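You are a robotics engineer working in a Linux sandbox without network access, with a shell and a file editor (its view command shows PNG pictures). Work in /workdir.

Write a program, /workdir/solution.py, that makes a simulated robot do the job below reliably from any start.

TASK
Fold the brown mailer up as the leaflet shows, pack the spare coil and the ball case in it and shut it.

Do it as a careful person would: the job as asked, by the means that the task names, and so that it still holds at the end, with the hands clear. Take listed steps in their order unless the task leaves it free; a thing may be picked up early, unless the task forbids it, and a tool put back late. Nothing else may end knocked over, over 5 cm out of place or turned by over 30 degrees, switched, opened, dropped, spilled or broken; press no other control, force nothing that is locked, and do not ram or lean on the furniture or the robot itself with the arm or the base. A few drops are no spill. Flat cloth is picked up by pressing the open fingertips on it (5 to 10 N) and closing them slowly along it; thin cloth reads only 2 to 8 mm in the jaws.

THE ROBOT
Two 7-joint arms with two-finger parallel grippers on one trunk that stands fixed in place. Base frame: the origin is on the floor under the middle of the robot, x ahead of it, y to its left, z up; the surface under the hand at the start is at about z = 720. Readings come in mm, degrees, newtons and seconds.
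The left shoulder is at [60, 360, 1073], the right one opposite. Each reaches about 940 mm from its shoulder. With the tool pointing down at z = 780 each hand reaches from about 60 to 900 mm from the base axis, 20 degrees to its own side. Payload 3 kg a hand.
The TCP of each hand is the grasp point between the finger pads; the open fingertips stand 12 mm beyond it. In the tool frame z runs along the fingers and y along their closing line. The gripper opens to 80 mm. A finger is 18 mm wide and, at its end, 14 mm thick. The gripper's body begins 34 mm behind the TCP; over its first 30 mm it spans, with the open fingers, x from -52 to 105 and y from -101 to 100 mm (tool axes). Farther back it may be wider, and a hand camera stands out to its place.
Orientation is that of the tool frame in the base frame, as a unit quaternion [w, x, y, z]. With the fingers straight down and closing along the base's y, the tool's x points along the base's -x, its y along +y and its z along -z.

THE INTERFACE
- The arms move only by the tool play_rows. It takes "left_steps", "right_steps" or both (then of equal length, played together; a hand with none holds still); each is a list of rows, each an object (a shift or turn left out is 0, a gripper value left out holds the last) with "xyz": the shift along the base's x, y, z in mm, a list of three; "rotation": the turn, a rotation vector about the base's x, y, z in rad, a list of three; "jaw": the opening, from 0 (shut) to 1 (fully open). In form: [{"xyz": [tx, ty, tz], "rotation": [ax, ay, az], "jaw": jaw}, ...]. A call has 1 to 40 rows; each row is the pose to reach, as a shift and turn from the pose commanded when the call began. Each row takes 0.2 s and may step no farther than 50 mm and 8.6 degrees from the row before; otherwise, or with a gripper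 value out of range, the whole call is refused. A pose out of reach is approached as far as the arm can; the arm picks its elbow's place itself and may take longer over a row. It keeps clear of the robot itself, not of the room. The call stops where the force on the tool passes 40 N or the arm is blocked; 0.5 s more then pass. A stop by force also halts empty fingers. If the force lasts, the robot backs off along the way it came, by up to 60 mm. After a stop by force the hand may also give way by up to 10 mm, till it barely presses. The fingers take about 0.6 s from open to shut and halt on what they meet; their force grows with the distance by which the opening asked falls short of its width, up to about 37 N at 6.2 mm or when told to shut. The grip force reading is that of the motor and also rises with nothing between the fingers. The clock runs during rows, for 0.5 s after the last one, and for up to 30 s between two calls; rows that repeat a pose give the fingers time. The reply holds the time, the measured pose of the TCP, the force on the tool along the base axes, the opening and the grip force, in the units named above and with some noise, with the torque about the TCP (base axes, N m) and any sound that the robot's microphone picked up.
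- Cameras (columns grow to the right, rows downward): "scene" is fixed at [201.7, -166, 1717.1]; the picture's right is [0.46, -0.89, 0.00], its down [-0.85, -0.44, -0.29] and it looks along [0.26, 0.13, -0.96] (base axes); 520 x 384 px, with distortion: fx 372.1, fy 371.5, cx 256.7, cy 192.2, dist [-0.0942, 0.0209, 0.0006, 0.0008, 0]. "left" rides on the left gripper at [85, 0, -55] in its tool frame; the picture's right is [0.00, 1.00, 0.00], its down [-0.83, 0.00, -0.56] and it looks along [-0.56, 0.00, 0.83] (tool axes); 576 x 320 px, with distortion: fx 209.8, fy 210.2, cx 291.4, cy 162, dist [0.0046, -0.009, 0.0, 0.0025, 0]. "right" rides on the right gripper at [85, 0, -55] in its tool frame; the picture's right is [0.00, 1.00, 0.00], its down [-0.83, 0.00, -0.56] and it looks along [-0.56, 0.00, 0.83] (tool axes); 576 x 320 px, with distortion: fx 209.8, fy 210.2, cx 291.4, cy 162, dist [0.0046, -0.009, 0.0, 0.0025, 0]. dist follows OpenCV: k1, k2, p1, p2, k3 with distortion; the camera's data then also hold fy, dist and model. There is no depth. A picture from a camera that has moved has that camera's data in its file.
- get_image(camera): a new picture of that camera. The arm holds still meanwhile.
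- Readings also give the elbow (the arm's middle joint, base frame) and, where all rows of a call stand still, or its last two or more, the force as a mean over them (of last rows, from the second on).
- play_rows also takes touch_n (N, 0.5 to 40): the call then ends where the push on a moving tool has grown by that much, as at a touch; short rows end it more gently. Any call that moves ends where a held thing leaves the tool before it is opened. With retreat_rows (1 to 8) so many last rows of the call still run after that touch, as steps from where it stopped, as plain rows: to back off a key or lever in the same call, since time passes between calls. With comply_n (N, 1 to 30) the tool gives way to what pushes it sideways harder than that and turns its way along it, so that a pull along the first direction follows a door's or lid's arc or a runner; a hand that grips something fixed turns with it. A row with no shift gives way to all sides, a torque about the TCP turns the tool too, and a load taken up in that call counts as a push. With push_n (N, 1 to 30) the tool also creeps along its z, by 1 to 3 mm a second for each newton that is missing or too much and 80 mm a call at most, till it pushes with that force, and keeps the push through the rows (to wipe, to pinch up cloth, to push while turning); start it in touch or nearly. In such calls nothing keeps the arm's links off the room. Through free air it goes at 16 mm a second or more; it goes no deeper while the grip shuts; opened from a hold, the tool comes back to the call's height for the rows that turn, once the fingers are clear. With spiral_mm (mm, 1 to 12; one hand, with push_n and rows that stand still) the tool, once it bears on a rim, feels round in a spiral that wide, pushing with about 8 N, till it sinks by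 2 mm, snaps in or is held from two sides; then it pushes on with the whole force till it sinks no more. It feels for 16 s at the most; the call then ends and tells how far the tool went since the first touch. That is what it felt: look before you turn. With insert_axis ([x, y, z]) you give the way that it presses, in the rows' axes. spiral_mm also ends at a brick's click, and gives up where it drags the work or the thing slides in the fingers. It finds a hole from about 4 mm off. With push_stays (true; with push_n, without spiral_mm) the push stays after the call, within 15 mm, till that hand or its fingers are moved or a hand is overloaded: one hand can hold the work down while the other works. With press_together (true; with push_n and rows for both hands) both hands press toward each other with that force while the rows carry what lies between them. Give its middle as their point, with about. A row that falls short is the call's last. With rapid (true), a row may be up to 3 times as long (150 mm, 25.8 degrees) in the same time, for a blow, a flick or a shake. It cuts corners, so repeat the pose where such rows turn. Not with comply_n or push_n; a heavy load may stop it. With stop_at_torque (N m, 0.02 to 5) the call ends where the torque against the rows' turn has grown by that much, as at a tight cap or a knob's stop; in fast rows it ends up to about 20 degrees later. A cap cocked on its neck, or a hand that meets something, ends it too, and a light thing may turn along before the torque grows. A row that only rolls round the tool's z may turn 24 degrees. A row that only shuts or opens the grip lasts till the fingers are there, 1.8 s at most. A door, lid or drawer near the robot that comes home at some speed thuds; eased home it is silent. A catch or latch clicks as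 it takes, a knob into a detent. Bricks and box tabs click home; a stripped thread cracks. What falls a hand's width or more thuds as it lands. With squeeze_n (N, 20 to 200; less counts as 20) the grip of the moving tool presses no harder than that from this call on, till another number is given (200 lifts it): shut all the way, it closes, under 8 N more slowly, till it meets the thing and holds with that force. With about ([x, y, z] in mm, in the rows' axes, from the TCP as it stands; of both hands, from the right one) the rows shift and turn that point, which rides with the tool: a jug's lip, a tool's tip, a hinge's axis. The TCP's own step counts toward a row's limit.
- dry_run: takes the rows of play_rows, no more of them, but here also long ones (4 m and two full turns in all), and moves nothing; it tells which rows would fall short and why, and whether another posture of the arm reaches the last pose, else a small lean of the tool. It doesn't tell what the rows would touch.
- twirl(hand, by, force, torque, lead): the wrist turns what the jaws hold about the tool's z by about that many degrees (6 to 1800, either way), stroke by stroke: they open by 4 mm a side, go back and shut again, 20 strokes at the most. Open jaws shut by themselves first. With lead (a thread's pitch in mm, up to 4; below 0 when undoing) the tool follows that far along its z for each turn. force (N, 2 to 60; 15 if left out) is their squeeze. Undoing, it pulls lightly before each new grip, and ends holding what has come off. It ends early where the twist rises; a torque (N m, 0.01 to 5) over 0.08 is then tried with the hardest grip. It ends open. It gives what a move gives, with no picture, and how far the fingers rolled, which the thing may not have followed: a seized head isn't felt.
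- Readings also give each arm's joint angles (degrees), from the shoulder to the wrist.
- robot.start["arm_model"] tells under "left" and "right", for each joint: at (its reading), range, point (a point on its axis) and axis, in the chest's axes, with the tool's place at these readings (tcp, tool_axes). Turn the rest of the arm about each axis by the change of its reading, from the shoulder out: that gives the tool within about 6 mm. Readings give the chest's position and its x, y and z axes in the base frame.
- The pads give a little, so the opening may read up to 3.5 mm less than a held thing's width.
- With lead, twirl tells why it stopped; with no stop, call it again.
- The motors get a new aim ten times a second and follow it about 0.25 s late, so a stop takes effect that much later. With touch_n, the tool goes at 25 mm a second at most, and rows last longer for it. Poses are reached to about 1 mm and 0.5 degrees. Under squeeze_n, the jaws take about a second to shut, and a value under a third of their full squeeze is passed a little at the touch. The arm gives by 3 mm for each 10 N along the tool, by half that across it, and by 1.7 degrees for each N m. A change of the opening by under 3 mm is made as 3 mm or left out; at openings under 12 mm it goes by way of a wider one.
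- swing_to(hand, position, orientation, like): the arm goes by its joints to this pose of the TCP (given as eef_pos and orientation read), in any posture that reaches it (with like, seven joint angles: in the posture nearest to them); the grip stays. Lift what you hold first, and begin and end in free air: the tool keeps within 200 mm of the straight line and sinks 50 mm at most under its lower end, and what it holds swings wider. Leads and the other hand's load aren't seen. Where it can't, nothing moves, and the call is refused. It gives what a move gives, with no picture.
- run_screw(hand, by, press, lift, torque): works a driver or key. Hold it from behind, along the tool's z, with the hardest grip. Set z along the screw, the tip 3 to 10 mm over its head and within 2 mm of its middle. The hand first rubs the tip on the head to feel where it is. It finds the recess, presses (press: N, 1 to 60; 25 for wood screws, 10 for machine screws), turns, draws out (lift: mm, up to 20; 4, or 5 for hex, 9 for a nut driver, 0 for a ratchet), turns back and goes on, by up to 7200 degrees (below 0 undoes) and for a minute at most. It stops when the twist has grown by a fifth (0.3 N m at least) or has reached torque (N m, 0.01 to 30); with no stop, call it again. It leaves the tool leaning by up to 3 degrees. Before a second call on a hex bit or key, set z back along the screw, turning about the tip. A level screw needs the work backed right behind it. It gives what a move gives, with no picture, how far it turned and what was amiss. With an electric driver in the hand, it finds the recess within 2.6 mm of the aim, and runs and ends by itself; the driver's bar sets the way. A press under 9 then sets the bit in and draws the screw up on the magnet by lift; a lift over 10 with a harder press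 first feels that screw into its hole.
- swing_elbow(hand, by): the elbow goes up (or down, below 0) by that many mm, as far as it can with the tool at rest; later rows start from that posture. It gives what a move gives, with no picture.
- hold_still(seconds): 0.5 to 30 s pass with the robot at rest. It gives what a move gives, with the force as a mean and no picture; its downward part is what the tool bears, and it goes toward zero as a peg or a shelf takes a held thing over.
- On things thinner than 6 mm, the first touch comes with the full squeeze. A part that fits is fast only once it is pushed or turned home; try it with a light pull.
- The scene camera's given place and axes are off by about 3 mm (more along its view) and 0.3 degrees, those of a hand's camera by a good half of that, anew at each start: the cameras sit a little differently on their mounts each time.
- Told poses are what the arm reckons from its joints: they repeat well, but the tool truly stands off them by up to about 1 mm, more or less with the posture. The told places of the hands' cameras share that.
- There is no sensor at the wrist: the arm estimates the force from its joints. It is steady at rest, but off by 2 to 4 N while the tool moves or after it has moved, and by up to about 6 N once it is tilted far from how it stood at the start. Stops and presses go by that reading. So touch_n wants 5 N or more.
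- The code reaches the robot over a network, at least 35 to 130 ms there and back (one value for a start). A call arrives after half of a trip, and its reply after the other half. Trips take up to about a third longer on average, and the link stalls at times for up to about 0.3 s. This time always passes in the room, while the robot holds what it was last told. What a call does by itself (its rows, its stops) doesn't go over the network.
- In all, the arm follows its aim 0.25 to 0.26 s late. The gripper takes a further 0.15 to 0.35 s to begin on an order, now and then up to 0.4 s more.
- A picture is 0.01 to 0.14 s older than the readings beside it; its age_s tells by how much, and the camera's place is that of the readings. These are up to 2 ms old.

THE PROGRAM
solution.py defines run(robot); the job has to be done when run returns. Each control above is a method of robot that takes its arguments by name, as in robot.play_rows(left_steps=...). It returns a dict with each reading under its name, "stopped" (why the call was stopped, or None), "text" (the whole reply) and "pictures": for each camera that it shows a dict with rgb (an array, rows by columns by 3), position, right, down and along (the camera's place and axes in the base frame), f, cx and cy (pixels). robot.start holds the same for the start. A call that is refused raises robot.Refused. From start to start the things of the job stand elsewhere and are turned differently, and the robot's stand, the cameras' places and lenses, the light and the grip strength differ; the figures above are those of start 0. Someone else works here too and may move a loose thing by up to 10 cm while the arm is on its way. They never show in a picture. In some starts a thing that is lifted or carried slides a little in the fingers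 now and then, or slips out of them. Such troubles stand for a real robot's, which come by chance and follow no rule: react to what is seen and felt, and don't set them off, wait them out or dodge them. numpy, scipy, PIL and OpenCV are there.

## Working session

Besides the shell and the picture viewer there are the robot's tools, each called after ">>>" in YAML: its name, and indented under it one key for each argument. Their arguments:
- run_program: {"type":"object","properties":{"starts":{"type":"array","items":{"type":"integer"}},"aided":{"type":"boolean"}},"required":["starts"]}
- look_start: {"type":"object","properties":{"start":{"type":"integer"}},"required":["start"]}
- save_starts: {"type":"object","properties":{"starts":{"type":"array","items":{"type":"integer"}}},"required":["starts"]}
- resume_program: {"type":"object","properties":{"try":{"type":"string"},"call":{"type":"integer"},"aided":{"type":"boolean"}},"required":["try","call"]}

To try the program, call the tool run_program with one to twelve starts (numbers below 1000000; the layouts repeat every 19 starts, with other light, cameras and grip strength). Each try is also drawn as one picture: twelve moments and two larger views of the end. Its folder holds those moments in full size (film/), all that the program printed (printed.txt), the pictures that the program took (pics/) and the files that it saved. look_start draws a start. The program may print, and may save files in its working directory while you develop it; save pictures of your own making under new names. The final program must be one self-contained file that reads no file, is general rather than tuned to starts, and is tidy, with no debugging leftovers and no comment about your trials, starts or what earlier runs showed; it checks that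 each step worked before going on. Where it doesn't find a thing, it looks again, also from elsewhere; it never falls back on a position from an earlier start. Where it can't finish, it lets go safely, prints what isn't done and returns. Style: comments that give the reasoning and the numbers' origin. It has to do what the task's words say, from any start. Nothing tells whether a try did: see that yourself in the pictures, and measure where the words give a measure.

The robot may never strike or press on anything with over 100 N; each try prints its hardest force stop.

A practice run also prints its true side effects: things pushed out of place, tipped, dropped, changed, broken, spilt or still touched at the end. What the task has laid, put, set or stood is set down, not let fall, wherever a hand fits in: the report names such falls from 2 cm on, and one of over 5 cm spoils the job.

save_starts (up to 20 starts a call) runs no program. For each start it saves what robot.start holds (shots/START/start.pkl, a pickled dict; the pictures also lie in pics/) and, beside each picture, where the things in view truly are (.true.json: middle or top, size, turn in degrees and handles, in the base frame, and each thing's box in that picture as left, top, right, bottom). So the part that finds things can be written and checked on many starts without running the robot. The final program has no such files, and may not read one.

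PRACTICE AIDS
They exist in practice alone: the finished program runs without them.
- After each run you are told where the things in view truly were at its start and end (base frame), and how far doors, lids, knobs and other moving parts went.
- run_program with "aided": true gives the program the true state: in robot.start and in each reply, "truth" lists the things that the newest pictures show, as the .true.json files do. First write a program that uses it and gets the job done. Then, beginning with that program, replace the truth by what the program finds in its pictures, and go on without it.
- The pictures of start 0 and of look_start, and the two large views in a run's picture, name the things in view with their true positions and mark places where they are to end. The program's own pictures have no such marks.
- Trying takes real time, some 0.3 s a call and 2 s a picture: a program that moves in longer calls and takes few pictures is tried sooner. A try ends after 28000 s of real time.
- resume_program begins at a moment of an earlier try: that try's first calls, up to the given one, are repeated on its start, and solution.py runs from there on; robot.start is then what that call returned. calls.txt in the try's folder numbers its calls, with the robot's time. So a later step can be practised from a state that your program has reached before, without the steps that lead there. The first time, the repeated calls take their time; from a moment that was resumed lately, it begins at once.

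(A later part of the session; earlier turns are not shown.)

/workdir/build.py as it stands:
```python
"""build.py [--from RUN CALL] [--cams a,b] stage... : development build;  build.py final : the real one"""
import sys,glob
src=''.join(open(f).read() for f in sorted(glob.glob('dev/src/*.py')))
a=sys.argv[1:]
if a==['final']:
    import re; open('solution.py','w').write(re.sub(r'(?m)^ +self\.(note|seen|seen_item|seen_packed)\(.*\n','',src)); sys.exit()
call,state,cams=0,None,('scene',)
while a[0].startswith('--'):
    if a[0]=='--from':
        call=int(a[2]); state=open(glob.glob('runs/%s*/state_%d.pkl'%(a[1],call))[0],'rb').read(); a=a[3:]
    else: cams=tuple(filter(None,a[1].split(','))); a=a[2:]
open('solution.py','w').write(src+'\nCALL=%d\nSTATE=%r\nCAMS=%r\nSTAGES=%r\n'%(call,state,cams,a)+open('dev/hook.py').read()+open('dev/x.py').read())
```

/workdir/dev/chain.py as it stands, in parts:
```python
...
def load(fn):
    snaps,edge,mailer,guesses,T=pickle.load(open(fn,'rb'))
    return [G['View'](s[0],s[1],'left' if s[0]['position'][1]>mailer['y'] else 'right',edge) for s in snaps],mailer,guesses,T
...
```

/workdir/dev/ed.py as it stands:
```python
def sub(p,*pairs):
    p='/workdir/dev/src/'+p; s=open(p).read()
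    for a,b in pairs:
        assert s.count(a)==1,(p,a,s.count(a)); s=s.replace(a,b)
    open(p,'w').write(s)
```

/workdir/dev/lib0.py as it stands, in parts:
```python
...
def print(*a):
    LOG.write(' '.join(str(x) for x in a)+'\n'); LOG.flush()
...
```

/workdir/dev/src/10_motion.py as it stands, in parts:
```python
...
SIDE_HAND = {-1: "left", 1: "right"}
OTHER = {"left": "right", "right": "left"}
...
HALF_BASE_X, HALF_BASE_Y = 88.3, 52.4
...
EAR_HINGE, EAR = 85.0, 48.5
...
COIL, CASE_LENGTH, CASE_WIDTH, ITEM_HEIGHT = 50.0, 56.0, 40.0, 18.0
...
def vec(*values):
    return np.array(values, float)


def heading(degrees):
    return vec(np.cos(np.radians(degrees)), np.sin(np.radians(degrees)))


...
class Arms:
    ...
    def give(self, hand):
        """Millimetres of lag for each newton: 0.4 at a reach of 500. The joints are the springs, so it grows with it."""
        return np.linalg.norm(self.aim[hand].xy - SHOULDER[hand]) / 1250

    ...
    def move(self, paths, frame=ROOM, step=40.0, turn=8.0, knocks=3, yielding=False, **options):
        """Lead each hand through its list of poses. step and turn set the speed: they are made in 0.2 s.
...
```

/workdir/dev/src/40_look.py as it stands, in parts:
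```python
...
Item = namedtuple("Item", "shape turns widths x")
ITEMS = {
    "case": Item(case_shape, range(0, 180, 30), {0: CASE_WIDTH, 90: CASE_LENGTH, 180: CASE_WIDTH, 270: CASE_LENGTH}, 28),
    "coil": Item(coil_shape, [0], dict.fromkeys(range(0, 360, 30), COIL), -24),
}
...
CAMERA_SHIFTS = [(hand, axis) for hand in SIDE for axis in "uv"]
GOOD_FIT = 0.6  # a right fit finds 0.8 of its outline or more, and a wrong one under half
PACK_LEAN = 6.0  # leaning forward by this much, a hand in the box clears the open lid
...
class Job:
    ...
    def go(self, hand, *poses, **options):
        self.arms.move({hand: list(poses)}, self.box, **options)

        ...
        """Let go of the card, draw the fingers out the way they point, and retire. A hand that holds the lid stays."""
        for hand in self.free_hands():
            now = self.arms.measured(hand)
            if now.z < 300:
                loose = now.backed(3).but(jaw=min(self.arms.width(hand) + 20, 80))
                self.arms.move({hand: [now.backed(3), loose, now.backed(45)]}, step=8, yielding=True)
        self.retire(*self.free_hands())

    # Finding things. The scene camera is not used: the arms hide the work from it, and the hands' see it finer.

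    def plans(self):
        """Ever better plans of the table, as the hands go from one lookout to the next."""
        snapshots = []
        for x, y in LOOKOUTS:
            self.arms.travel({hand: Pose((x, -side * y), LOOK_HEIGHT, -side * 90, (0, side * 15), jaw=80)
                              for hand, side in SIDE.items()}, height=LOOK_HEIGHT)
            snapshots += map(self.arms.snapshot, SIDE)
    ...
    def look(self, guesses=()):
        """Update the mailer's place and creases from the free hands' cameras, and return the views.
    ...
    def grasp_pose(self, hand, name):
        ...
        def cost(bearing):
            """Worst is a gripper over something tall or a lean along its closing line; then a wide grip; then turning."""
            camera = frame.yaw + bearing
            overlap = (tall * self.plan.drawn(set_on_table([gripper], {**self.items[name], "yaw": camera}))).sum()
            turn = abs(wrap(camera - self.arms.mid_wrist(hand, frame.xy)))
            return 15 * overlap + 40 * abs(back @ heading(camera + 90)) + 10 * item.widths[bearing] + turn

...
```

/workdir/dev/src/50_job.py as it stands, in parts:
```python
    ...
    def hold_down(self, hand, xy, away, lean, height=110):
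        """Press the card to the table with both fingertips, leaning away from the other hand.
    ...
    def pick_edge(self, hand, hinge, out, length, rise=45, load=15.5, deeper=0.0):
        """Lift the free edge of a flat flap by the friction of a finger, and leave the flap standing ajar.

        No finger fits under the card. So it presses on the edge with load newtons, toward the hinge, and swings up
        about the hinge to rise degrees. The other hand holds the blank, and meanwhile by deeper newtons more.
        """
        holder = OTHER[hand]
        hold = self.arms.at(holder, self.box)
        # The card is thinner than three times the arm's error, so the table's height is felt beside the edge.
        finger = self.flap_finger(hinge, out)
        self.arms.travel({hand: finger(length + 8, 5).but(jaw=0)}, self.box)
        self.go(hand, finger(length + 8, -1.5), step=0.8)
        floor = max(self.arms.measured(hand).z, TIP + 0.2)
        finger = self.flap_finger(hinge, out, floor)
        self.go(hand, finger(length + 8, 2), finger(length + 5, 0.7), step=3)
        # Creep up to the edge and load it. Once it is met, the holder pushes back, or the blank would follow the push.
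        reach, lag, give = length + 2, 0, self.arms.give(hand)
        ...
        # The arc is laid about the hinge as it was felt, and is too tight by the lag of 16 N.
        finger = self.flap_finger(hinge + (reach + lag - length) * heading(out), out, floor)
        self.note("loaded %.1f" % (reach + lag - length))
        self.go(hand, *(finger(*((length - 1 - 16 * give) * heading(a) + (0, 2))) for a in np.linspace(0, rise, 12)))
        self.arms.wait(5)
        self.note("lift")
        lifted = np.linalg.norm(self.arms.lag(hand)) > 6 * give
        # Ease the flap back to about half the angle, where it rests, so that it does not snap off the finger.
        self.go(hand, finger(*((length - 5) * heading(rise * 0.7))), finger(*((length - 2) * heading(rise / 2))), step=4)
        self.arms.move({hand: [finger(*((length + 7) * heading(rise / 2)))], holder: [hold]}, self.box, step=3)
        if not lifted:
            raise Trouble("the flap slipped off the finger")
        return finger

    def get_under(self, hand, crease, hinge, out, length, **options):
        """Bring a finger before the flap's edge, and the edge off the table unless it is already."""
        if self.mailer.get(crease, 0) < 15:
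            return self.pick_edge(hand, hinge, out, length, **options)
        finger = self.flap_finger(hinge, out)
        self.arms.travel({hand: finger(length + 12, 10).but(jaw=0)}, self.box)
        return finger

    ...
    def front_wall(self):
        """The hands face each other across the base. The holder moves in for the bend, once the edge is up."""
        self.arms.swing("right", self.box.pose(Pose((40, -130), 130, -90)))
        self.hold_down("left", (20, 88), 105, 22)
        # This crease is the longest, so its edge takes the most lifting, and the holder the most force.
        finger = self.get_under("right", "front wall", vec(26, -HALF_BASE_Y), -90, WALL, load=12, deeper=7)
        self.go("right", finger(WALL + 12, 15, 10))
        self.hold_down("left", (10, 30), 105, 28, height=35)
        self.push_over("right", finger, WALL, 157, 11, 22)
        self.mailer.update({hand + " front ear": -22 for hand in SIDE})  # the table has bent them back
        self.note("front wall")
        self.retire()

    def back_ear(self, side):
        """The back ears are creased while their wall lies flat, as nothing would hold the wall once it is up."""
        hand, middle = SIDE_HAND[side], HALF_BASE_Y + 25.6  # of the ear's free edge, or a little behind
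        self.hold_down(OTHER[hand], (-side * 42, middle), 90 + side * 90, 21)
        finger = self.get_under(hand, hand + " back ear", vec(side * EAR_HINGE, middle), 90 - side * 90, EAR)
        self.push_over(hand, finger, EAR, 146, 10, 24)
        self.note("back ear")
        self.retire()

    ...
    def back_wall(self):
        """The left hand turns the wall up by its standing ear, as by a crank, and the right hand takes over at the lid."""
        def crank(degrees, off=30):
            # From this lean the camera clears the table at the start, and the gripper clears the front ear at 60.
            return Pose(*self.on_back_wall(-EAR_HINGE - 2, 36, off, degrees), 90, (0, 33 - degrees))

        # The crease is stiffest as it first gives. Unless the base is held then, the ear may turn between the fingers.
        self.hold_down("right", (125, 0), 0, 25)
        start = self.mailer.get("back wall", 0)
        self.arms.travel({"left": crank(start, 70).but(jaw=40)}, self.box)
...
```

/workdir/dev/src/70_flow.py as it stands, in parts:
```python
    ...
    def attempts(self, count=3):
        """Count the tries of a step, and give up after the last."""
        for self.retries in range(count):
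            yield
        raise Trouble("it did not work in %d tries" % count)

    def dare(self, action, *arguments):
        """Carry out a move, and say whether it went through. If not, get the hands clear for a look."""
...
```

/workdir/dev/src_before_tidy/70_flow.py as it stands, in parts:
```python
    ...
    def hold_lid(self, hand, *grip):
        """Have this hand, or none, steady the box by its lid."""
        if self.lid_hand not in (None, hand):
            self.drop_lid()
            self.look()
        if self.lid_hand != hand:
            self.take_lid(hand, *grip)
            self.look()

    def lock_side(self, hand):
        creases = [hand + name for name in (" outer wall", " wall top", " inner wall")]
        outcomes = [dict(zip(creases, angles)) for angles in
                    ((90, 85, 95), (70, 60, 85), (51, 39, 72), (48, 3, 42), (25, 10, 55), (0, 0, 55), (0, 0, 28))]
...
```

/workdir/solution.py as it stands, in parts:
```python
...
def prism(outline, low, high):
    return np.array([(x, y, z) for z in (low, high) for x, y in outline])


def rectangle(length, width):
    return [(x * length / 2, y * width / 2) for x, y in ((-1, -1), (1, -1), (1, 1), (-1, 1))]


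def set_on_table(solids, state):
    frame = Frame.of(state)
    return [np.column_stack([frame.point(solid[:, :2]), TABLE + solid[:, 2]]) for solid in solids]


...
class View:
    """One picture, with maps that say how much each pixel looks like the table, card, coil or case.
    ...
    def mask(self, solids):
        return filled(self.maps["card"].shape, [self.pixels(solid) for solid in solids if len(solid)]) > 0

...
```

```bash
                self.set_aside(name, hand)
            raise
        self.note("low")
        self.arms.grip(hand, self.arms.width(hand) + 7)
        self.go(hand, place.but(z=100))

    def is_packed(self, name):
        """Look into the box from above, and say whether the thing's colour shows on its floor.

        The colour covers about two thirds of the thing's outline, and next to nothing of an empty box.
        """
        self.arms.travel({"left": Pose((0, -25), 190, -90, jaw=80)}, self.box, 190)
        view = View(*self.arms.snapshot("left"), self.edge)
        floor = view.mask(set_on_table([prism(rectangle(156, 96), 0, ITEM_HEIGHT)], self.mailer))
        share = view.maps[name][floor].sum() / view.mask(ITEMS[name].shape(self.mailer)).sum()
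        self.seen_packed(name, share)
        self.retire("left")
        return share > 0.3

    # The lid.

    def wing(self, side):
        """Push a wing of the upright lid round from behind with shut fingers, till it rests square to the lid."""
        hand, angle = SIDE_HAND[side], 157

        def behind(degrees, gap=0.0):
            """The fingertips, some 10 mm in radius, on the wing's back: 44 from its crease, where it is broadest."""
            x, y = turned((44, CARD / 2 + gap + 10), -degrees)
            # The hand leans out to clear the one on the lid, and more and more forward to clear the lid itself.
            out, front = (np.interp(degrees, (20, 140), leans) for leans in ((50, 40), (0, 28)))
            return Pose((side * (WING_HINGE + x), HALF_BASE_Y + y), 128, -90, (side * out, -front), jaw=0).on_tip()

        start = behind(0, gap=12)
        self.go(hand, start.but(xy=(side * 225, -15), z=140), start.but(xy=start.xy + (side * 70, 0)), start)
        self.go(hand, *map(behind, np.linspace(0, 30, 6)), step=3)  # slowly while the crease first gives
        self.go(hand, *map(behind, np.linspace(30, angle, 18)), step=6)
        self.arms.wait(10)
        self.note("over")
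        self.go(hand, *map(behind, np.linspace(angle, 70, 6)), step=15)
        self.go(hand, behind(70).but(xy=(side * 200, -15), z=140))
        self.retire(hand)
        self.note("wing")

    @staticmethod
    def on_lid(lid, along, off=0.0):
        """(y, z) of a point that rides on the lid: so far from its crease and off its outer face."""
        return vec(HALF_BASE_Y, CARD / 2 + WALL) + turned((along, -off), 90 + lid)

    def on_flap(self, lid, flap, along, off=0.0):
        """The same for the tuck flap."""
        return self.on_lid(lid, LID) + turned((along, -off), 90 + lid + flap)

    def bend_flap(self, hand):
        """Pinch the tuck flap and turn it forward about its crease. It rests at about 47, and shut does the rest."""
        angle, along, lean = 85, 35, -15  # the lean keeps the wrist within its range as the hand comes level

        def holding(flap, press=4):
            y, z = self.on_flap(0, flap, along)
            rotation = Rotation.from_euler("x", flap, degrees=True) * self.lid_grip(hand, 90, lean=lean).rotation()
            return Pose.of((0, y), z - press, rotation)

        self.take_lid(hand, 0, WALL + LID + along, lean)
        self.lid_hand = None  # the hand does not stay, should anything go wrong
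        self.go(hand, *map(holding, np.linspace(0, angle, 19)), step=4)
        self.arms.wait(9)
        self.note("flap over")
        self.go(hand, *(holding(flap, 0) for flap in np.linspace(angle - 5, 0.6 * angle, 7)))
        self.arms.grip(hand, 40)
        self.go(hand, self.arms.at(hand, self.box).backed(50), step=15)
        self.go(hand, Pose((SIDE[hand] * 170, -40), 220, -90 + SIDE[hand] * 45))
        self.retire(hand)
        self.note("flap")

    def shut(self, hand):
        """Shut the lid with one hand astride its front corner: one fingertip on the flap, the other on the lid.

        The flap's edge passes behind the front wall only if it is bent to about 110 degrees when the lid is at 60.
        Squeezed between the two fingers it keeps that angle, and the light box feels no push that would slide it.
        """
        def astride(front, rear, sag=2.0):
            """The pose that puts the inner edges of the two fingertips at these points (y, z), less the sag."""
            y, z = (front + rear) / 2
            lean, opening = np.degrees(np.arctan2(*(rear - front)[::-1])), np.linalg.norm(rear - front)
            return Pose((0, y), z - sag, 90 - SIDE[hand] * 90, (0, -lean), jaw=min(opening, 80)).on_tip()

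        def folding(lid, flap, opening=66):
            """The front finger alone bends the flap."""
            front = self.on_flap(lid, flap, 34, CARD / 2)
            return astride(front, front + opening * heading(lid - 36))

        def closing(lid, flap=111):
            """Both fingers touch."""
            return astride(self.on_flap(lid, flap, 34, CARD / 2), self.on_lid(lid, 62, CARD / 2))

        def pressing(lid, lean, sag=2):
            """The rear finger alone presses the lid. The hand straightens, which lifts the other off the front wall."""
            rear = self.on_lid(lid, 62, CARD / 2)
            return astride(rear - closing(0).jaw * heading(lean), rear, sag)

        # A lid that has been down before hangs low. The front finger draws it up again, so the flap clears the wall.
        lid, flap = self.mailer["lid"], self.mailer["tuck flap"]
        up = min(lid, 38)
        self.arms.travel({hand: folding(lid, flap - 17)}, self.box, height=240)
        self.go(hand, *map(folding, np.linspace(lid, up, 14), np.linspace(flap - 7, 105, 14)), step=4)
        self.note("folded")
        self.go(hand, *(folding(up, 105, opening) for opening in (62, 58, 54, 50)), closing(up + 4, 108), yielding=True)
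        self.note("gripped")
        self.go(hand, *map(closing, [*np.arange(up + 8, 62, 2.7), 64]), step=5, yielding=True)
        self.note("entry")
        self.go(hand, pressing(68, 17), pressing(73, 11), pressing(80, 5), step=3, yielding=True)
        self.note("in")
        self.go(hand, pressing(90, 0, 3), pressing(90, 0, 8), step=2, yielding=True)  # home, with about 11 N
        self.note("pressed")
        self.arms.wait(3)
        self.go(hand, pressing(90, 0, 0), pressing(90, 0, -4), pressing(90, 0, -20), step=2, yielding=True)
        self.retire(hand)
E
cat > dev/src/70_flow.py <<'E'

    # The steps. Each makes a move, looks at what came of it, and makes it again if need be.

    def attempts(self, count=3):
        """Count the tries of a step, and give up after the last."""
        for self.retries in range(count):
            yield
        raise Trouble("it did not work in %d tries" % count)

    def dare(self, action, *arguments):
        """Carry out a move, and say whether it went through. If not, get the hands clear for a look."""
        try:
            action(*arguments)
            return True
        except Trouble as trouble:
            print("Trouble: %s." % trouble)
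            self.note("trouble: %s" % trouble)
            self.back_off()
            return False

    def fold(self, crease, least, angles, action, *arguments):
        """Repeat the action till the crease is seen to rest at least at that angle. angles: where it may come to rest."""
        for _ in self.attempts(4):
            self.dare(action, *arguments)
            self.look([{crease: angle} for angle in angles])
            if self.mailer[crease] >= least:
                return

    def lay_out(self):
        """Clear the coil and the case out of the way, and slide the blank to the work place."""
        def advance():
            blocking = [name for name in ITEMS if self.in_the_way(name)]
            if blocking:
                self.set_aside(blocking[0], self.take(blocking[0]))
            elif not self.placed():
                self.slide_blank()
            self.retire()
            self.look()

        self.survey()
        for _ in self.attempts(8):
            if not self.dare(advance):
                self.survey()
            elif self.placed() and not any(map(self.in_the_way, ITEMS)):
                break
        # Each camera sits askew by about a pixel. The flat blank, placed by both together, shows by how much.
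        views = self.look()
        unshifted = {**self.mailer, **dict.fromkeys(CAMERA_SHIFTS, 0)}
        self.mailer, _ = refine(views, "card", mailer_shape, unshifted, dict.fromkeys(CAMERA_SHIFTS, 2))
        self.laid_out = True

    def loosen_sides(self):
        for hand, side in SIDE.items():
            self.fold(hand + " inner wall", 15, range(0, 50, 7), self.loosen_side, side)

    def raise_front(self):
        self.fold("front wall", 70, range(0, 101, 10), self.front_wall)

    def turn_ears_in(self):
        for hand, side in SIDE.items():
            self.fold(hand + " back ear", 65, range(0, 101, 10), self.back_ear, side)
        for hand, side in SIDE.items():
            # With card behind it, a look tells only whether this ear still sticks out. So the move has to be whole too.
            crease = hand + " front ear"
            for _ in self.attempts():
                whole = self.dare(self.front_ear, side)
                self.look([{crease: 87}, {crease: -22}])
                if whole and self.mailer[crease] > 55:
                    break

    def raise_back(self):
        outcomes = [{"back wall": angle} for angle in range(0, 101, 5)]
        for _ in self.attempts():
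            self.dare(self.back_wall)
            self.look(outcomes[:14])  # the crank goes no farther than 60
            if self.lid_hand:
                self.dare(self.stand_back_wall)
                self.look(outcomes)
                if self.mailer["back wall"] > 78:
                    return
                self.drop_lid()
                self.look(outcomes)

    def hold_lid(self, hand, *grip):
        """Have this hand, or none, steady the box by its lid. Taking hold or letting go shifts the box a little."""
        if self.lid_hand not in (None, hand):
            self.drop_lid()
            self.look()
        for _ in self.attempts():
            if self.lid_hand == hand:
                return
            self.dare(self.take_lid, hand, *grip)
            self.look()

    def lock_side(self, hand):
        side, creases = SIDE[hand], [hand + name for name in (" outer wall", " wall top", " inner wall")]
        # Locked; then as it springs back from a roll, from being raised, and from being scooped; and untouched.
        outcomes = [dict(zip(creases, angles)) for angles in
                    ((90, 85, 95), (70, 60, 85), (51, 39, 72), (48, 3, 42), (25, 10, 55), (0, 0, 55), (0, 0, 28))]

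        def raise_and_roll():
            if self.mailer.get(creases[0], 0) < 20:
                self.raise_side(side)
            self.roll_side(side)

        self.hold_lid(OTHER[hand])
        for _ in self.attempts():
            self.dare(raise_and_roll)
            # A wall that is not locked springs out again, which shows best from nearly above it.
            now = self.arms.at(hand, self.box)
            self.go(hand, now.but(xy=(side * 110, now.xy[1])))
            self.look(outcomes)
            self.retire(hand)
            if self.mailer[creases[0]] > 78:
                return

    def put_in(self, name):
        self.hold_lid(None)
        for _ in self.attempts(4):
            self.dare(self.pack, name)
            self.retire()
            self.look()
            if self.is_packed(name):
                return
            self.find_again(name)

    def turn_wings_in(self):
        """A wing's angle shows only from the other side, so both are judged when both hands are free again."""
        angles, enough = (92, 75, 55, 30, 0), 82  # a wing that is less far in would land on the side wall
        for _ in self.attempts():
            for hand, side in SIDE.items():
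                if self.mailer[hand + " wing"] < enough:
                    self.hold_lid(OTHER[hand], 30, 198)  # high and near the middle, clear of the wings
                    if self.dare(self.wing, side):
                        self.mailer[hand + " wing"] = angles[0]
            self.drop_lid()
            self.look([{"left wing": left, "right wing": right} for left in angles for right in angles])
            if min(self.mailer[hand + " wing"] for hand in SIDE) >= enough:
                return

    def shut_lid(self):
        self.fold("tuck flap", 30, range(0, 71, 10), self.bend_flap, "left")
        outcomes = [{"lid": 90, "tuck flap": 90}]
        outcomes += [{"lid": lid, "tuck flap": flap} for lid in range(0, 80, 15) for flap in (45, 65)]
        for _ in self.attempts():
            self.dare(self.shut, "left")
            self.arms.wait(5)  # a lid whose flap is not tucked in springs open meanwhile
            self.look(outcomes)
            if self.mailer["lid"] > 78 and self.mailer["tuck flap"] > 78:
                return

    def steps(self):
        return [("lay the blank out between the arms", self.lay_out),
                ("loosen the side walls", self.loosen_sides),
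                ("raise the front wall", self.raise_front),
                ("turn the ears in", self.turn_ears_in),
                ("raise the back wall", self.raise_back),
                ("roll the left wall over and lock it", lambda: self.lock_side("left")),
                ("roll the right wall over and lock it", lambda: self.lock_side("right")),
                ("pack the ball case", lambda: self.put_in("case")),
                ("pack the spare coil", lambda: self.put_in("coil")),
                ("turn the lid's wings in", self.turn_wings_in),
                ("shut the lid and tuck its flap in", self.shut_lid)]


def run(robot):
    job = Job(robot)
    steps = job.steps()
    for number, (name, step) in enumerate(steps):
        try:
            step()
        except (Trouble, robot.Refused) as trouble:
            print("Could not %s: %s." % (name, trouble))
            print("Not done: %s." % "; ".join(name for name, _ in steps[number:]))
            job.lid_hand = None
            if job.mailer:  # or else the hands have not left their lookouts
                with suppress(Trouble, robot.Refused):
                    job.back_off()
            return
    print("The mailer is folded, packed and shut.")
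E
python3 - <<'E'
s=open('/workdir/dev/hook.py').read()
s=s.replace('''_snap = Job.snapshot
def snapshot(self, hand):
    r = _snap(self, hand); p = self.arms.robot; self.shots''','''_snap = Arms.snapshot
def snapshot(self, hand):
    r = _snap(self, hand); p = self.robot; self.shots''').replace('Job.snapshot = snapshot','Arms.snapshot = snapshot\nJob.shots = property(lambda self: self.arms.shots)').replace('frame_of(','Frame.of(')
open('/workdir/dev/hook.py','w').write(s)
E
python3 build.py final && python3 -m pyflakes solution.py 2>&1 | head; awk 'length>120{print FILENAME": "FNR": "length}' solution.py; wc -l solution.py
```

```text
python3.13: No module named pyflakes
solution.py: 179: 121
solution.py: 575: 121
solution.py: 711: 122
solution.py: 893: 121
solution.py: 1004: 123
solution.py: 1289: 122
1447 solution.py
```

```bash
cd /workdir && grep -h "loaded" runs/082_start3[357]/log.txt | cut -c1-150 | head -6; python3 - <<'E'
import sys; sys.path.insert(0,'dev')
from ed import sub
sub('10_motion.py',('''Millimetres of lag for each newton: 0.4 at a reach of 500. The joints are the springs, so it grows with it.''','''Millimetres of lag for each newton. The joints are the springs, so it grows with the reach: 0.4 at 500.'''))
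sub('40_look.py',
('''    "case": Item(case_shape, range(0, 180, 30), {0: CASE_WIDTH, 90: CASE_LENGTH, 180: CASE_WIDTH, 270: CASE_LENGTH}, 28),''',
 '''    "case": Item(case_shape, range(0, 180, 30), dict(zip(range(0, 360, 90), 2 * [CASE_WIDTH, CASE_LENGTH])), 28),'''),
('''# a right fit finds 0.8 of its outline or more, and a wrong one under half''','''# the part of the outline that a fit has to find; a right one finds 0.8 or more'''),
('''The scene camera is not used: the arms hide the work from it, and the hands' see it finer.''','''The hands' cameras do it all: they see finer than the scene camera, which the arms block.'''),
('''"""Worst is a gripper over something tall or a lean along its closing line; then a wide grip; then turning."""''','''"""Worst is a gripper over something tall, or a lean along its closing line; next width; least turning."""'''))
sub('50_job.py',
('''# The card is thinner than three times the arm's error, so the table's height is felt beside the edge.''','''# The arm's height is good to only 1 mm, a third of the card, so the finger feels for the table by the edge.'''),
('''        self.go(hand, finger(*((length - 5) * heading(rise * 0.7))), finger(*((length - 2) * heading(rise / 2))), step=4)
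        self.arms.move({hand: [finger(*((length + 7) * heading(rise / 2)))], holder: [hold]}, self.box, step=3)
''','''        *easing, clear = (finger(*((length + more) * heading(rise * part)))
                          for more, part in ((-5, 0.7), (-2, 0.5), (7, 0.5)))
        self.go(hand, *easing, step=4)
        self.arms.move({hand: [clear], holder: [hold]}, self.box, step=3)
'''),
('''        hand, middle = SIDE_HAND[side], HALF_BASE_Y + 25.6  # of the ear's free edge, or a little behind
        self.hold_down(OTHER[hand], (-side * 42, middle), 90 + side * 90, 21)
        finger = self.get_under(hand, hand + " back ear", vec(side * EAR_HINGE, middle), 90 - side * 90, EAR)
''','''        hand, y = SIDE_HAND[side], 78  # near the middle of the ear's free edge, and clear of the side wall
        self.hold_down(OTHER[hand], (-side * 42, y), 90 + side * 90, 21)
        finger = self.get_under(hand, hand + " back ear", vec(side * EAR_HINGE, y), 90 - side * 90, EAR)
'''),
('''"""The left hand turns the wall up by its standing ear, as by a crank, and the right hand takes over at the lid."""''','''"""The left hand turns the wall up by its standing ear, as by a crank. The right one takes over at the lid."""'''))
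sub('60_shut.py',('''# the lean keeps the wrist within its range as the hand comes level''','''# leaning a little across, the arm can follow till the hand is level'''))
sub('70_flow.py',
('''"""Repeat the action till the crease is seen to rest at least at that angle. angles: where it may come to rest."""''','''"""Repeat the action till the crease is seen to keep the least angle. angles: where it may come to rest."""'''),
('''        for _ in self.attempts():
            if self.lid_hand == hand:
                return
            self.dare(self.take_lid, hand, *grip)
            self.look()
''','''        if self.lid_hand != hand:
            for _ in self.attempts():
                self.dare(self.take_lid, hand, *grip)
                self.look()
                if self.lid_hand:
                    return
'''))
E
python3 build.py final; awk 'length>120{print FILENAME": "FNR": "length}' solution.py
python3 - <<'E'
import pickle,glob,numpy as np,sys
sys.path.insert(0,'/workdir'); import solution as S
out=[]
for f in sorted(glob.glob('/workdir/runs/0[78]*/packed_*.pkl')):
    (snap,T),edge,m,name=pickle.load(open(f,'rb'))
    if name!='case': continue
    v=S.View(*snap,edge)
    floor=v.mask(S.set_on_table([S.prism(S.rectangle(156,96),0,18)],m))
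    left=v.mask(S.set_on_table([S.prism([(-78,-48),(-8,-48),(-8,48),(-78,48)],0,18)],m))
    a=lambda n,mask:v.maps[n][mask].sum()/v.mask(S.ITEMS[n].shape(m)).sum()
    out.append((a('case',floor),2*a('case',left),a('coil',floor)))
print(np.array(out).round(2).T)
E
```

```text
56 t=85 loaded -1.1: box(1 -1 0)  || l(-223 0 13) e(-7 0 0) F(-17 0 4) w0 | r(37 0 16) e(3 0 10) F(14 -6 24) w50 | 
76 t=123 loaded 0.6: box(0 -1 0) liw=29 lwt=0 || l(-37 1 17) e(-3 1 10) F(-9 -8 27) w50 | r(224 0 13) e(7 0 0) F(18 0 1) w0 | 
97 t=162 loaded -1.1: box(1 1 0)  || l(20 95 18) e(1 5 16) F(-4 -1 33) w50 | r(26 -121 13) e(0 -5 0) F(3 -10 2) w0 | 
128 t=232 loaded -1.6: box(0 -1 0)  || l(-141 78 13) e(-8 0 0) F(-16 -1 3) w0 | r(46 79 17) e(3 1 11) F(12 -7 24) w50 | 
156 t=290 loaded 0.2: box(1 0 0)  || l(-46 79 18) e(-3 1 12) F(-8 -10 30) w50 | r(143 78 13) e(8 0 0) F(18 -1 1) w0 | 
55 t=91 loaded -0.5: box(1 3 0)  || l(-223 0 14) e(-7 0 0) F(-18 -1 0) w0 | r(37 1 16) e(2 1 11) F(9 -10 26) w50 | 
[[0.49 0.05 0.84 0.53 0.62 0.68 0.65 0.72 0.53 0.75 0.69 0.71 0.64 0.72
  0.65 0.68 0.5  0.67 0.68 0.67]
 [0.   0.09 0.14 0.07 0.03 0.08 0.   0.09 0.08 0.06 0.04 0.01 0.07 0.05
  0.15 0.03 0.04 0.09 0.12 0.14]
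 [0.01 0.   0.01 0.01 0.01 0.02 0.   0.   0.01 0.01 0.   0.   0.   0.
  0.   0.   0.   0.   0.01 0.02]]
```

```bash
cd /workdir && python3 - <<'E'
import sys; sys.path.insert(0,'dev')
from ed import sub
sub('50_job.py',('# This crease is the longest, so its edge takes the most lifting, and the holder the most force.','# Along this line the blank skids sooner, so the edge gets less load and the blank a firmer hold.'))
E
python3 build.py final && python3 -c "import solution" && grep -nE "note|seen|truth" solution.py | grep -v '#' | head
```

```text
447:        """How many pixels out along each normal the thing gives way to the table; nan where that is not seen."""
517:    """The table as seen from above, as far as the arms reach, put together from the maps of several views."""
883:                raise Trouble("the flap's edge is not where it was seen")
1291:        """Repeat the action till the crease is seen to keep the least angle. angles: where it may come to rest."""
```

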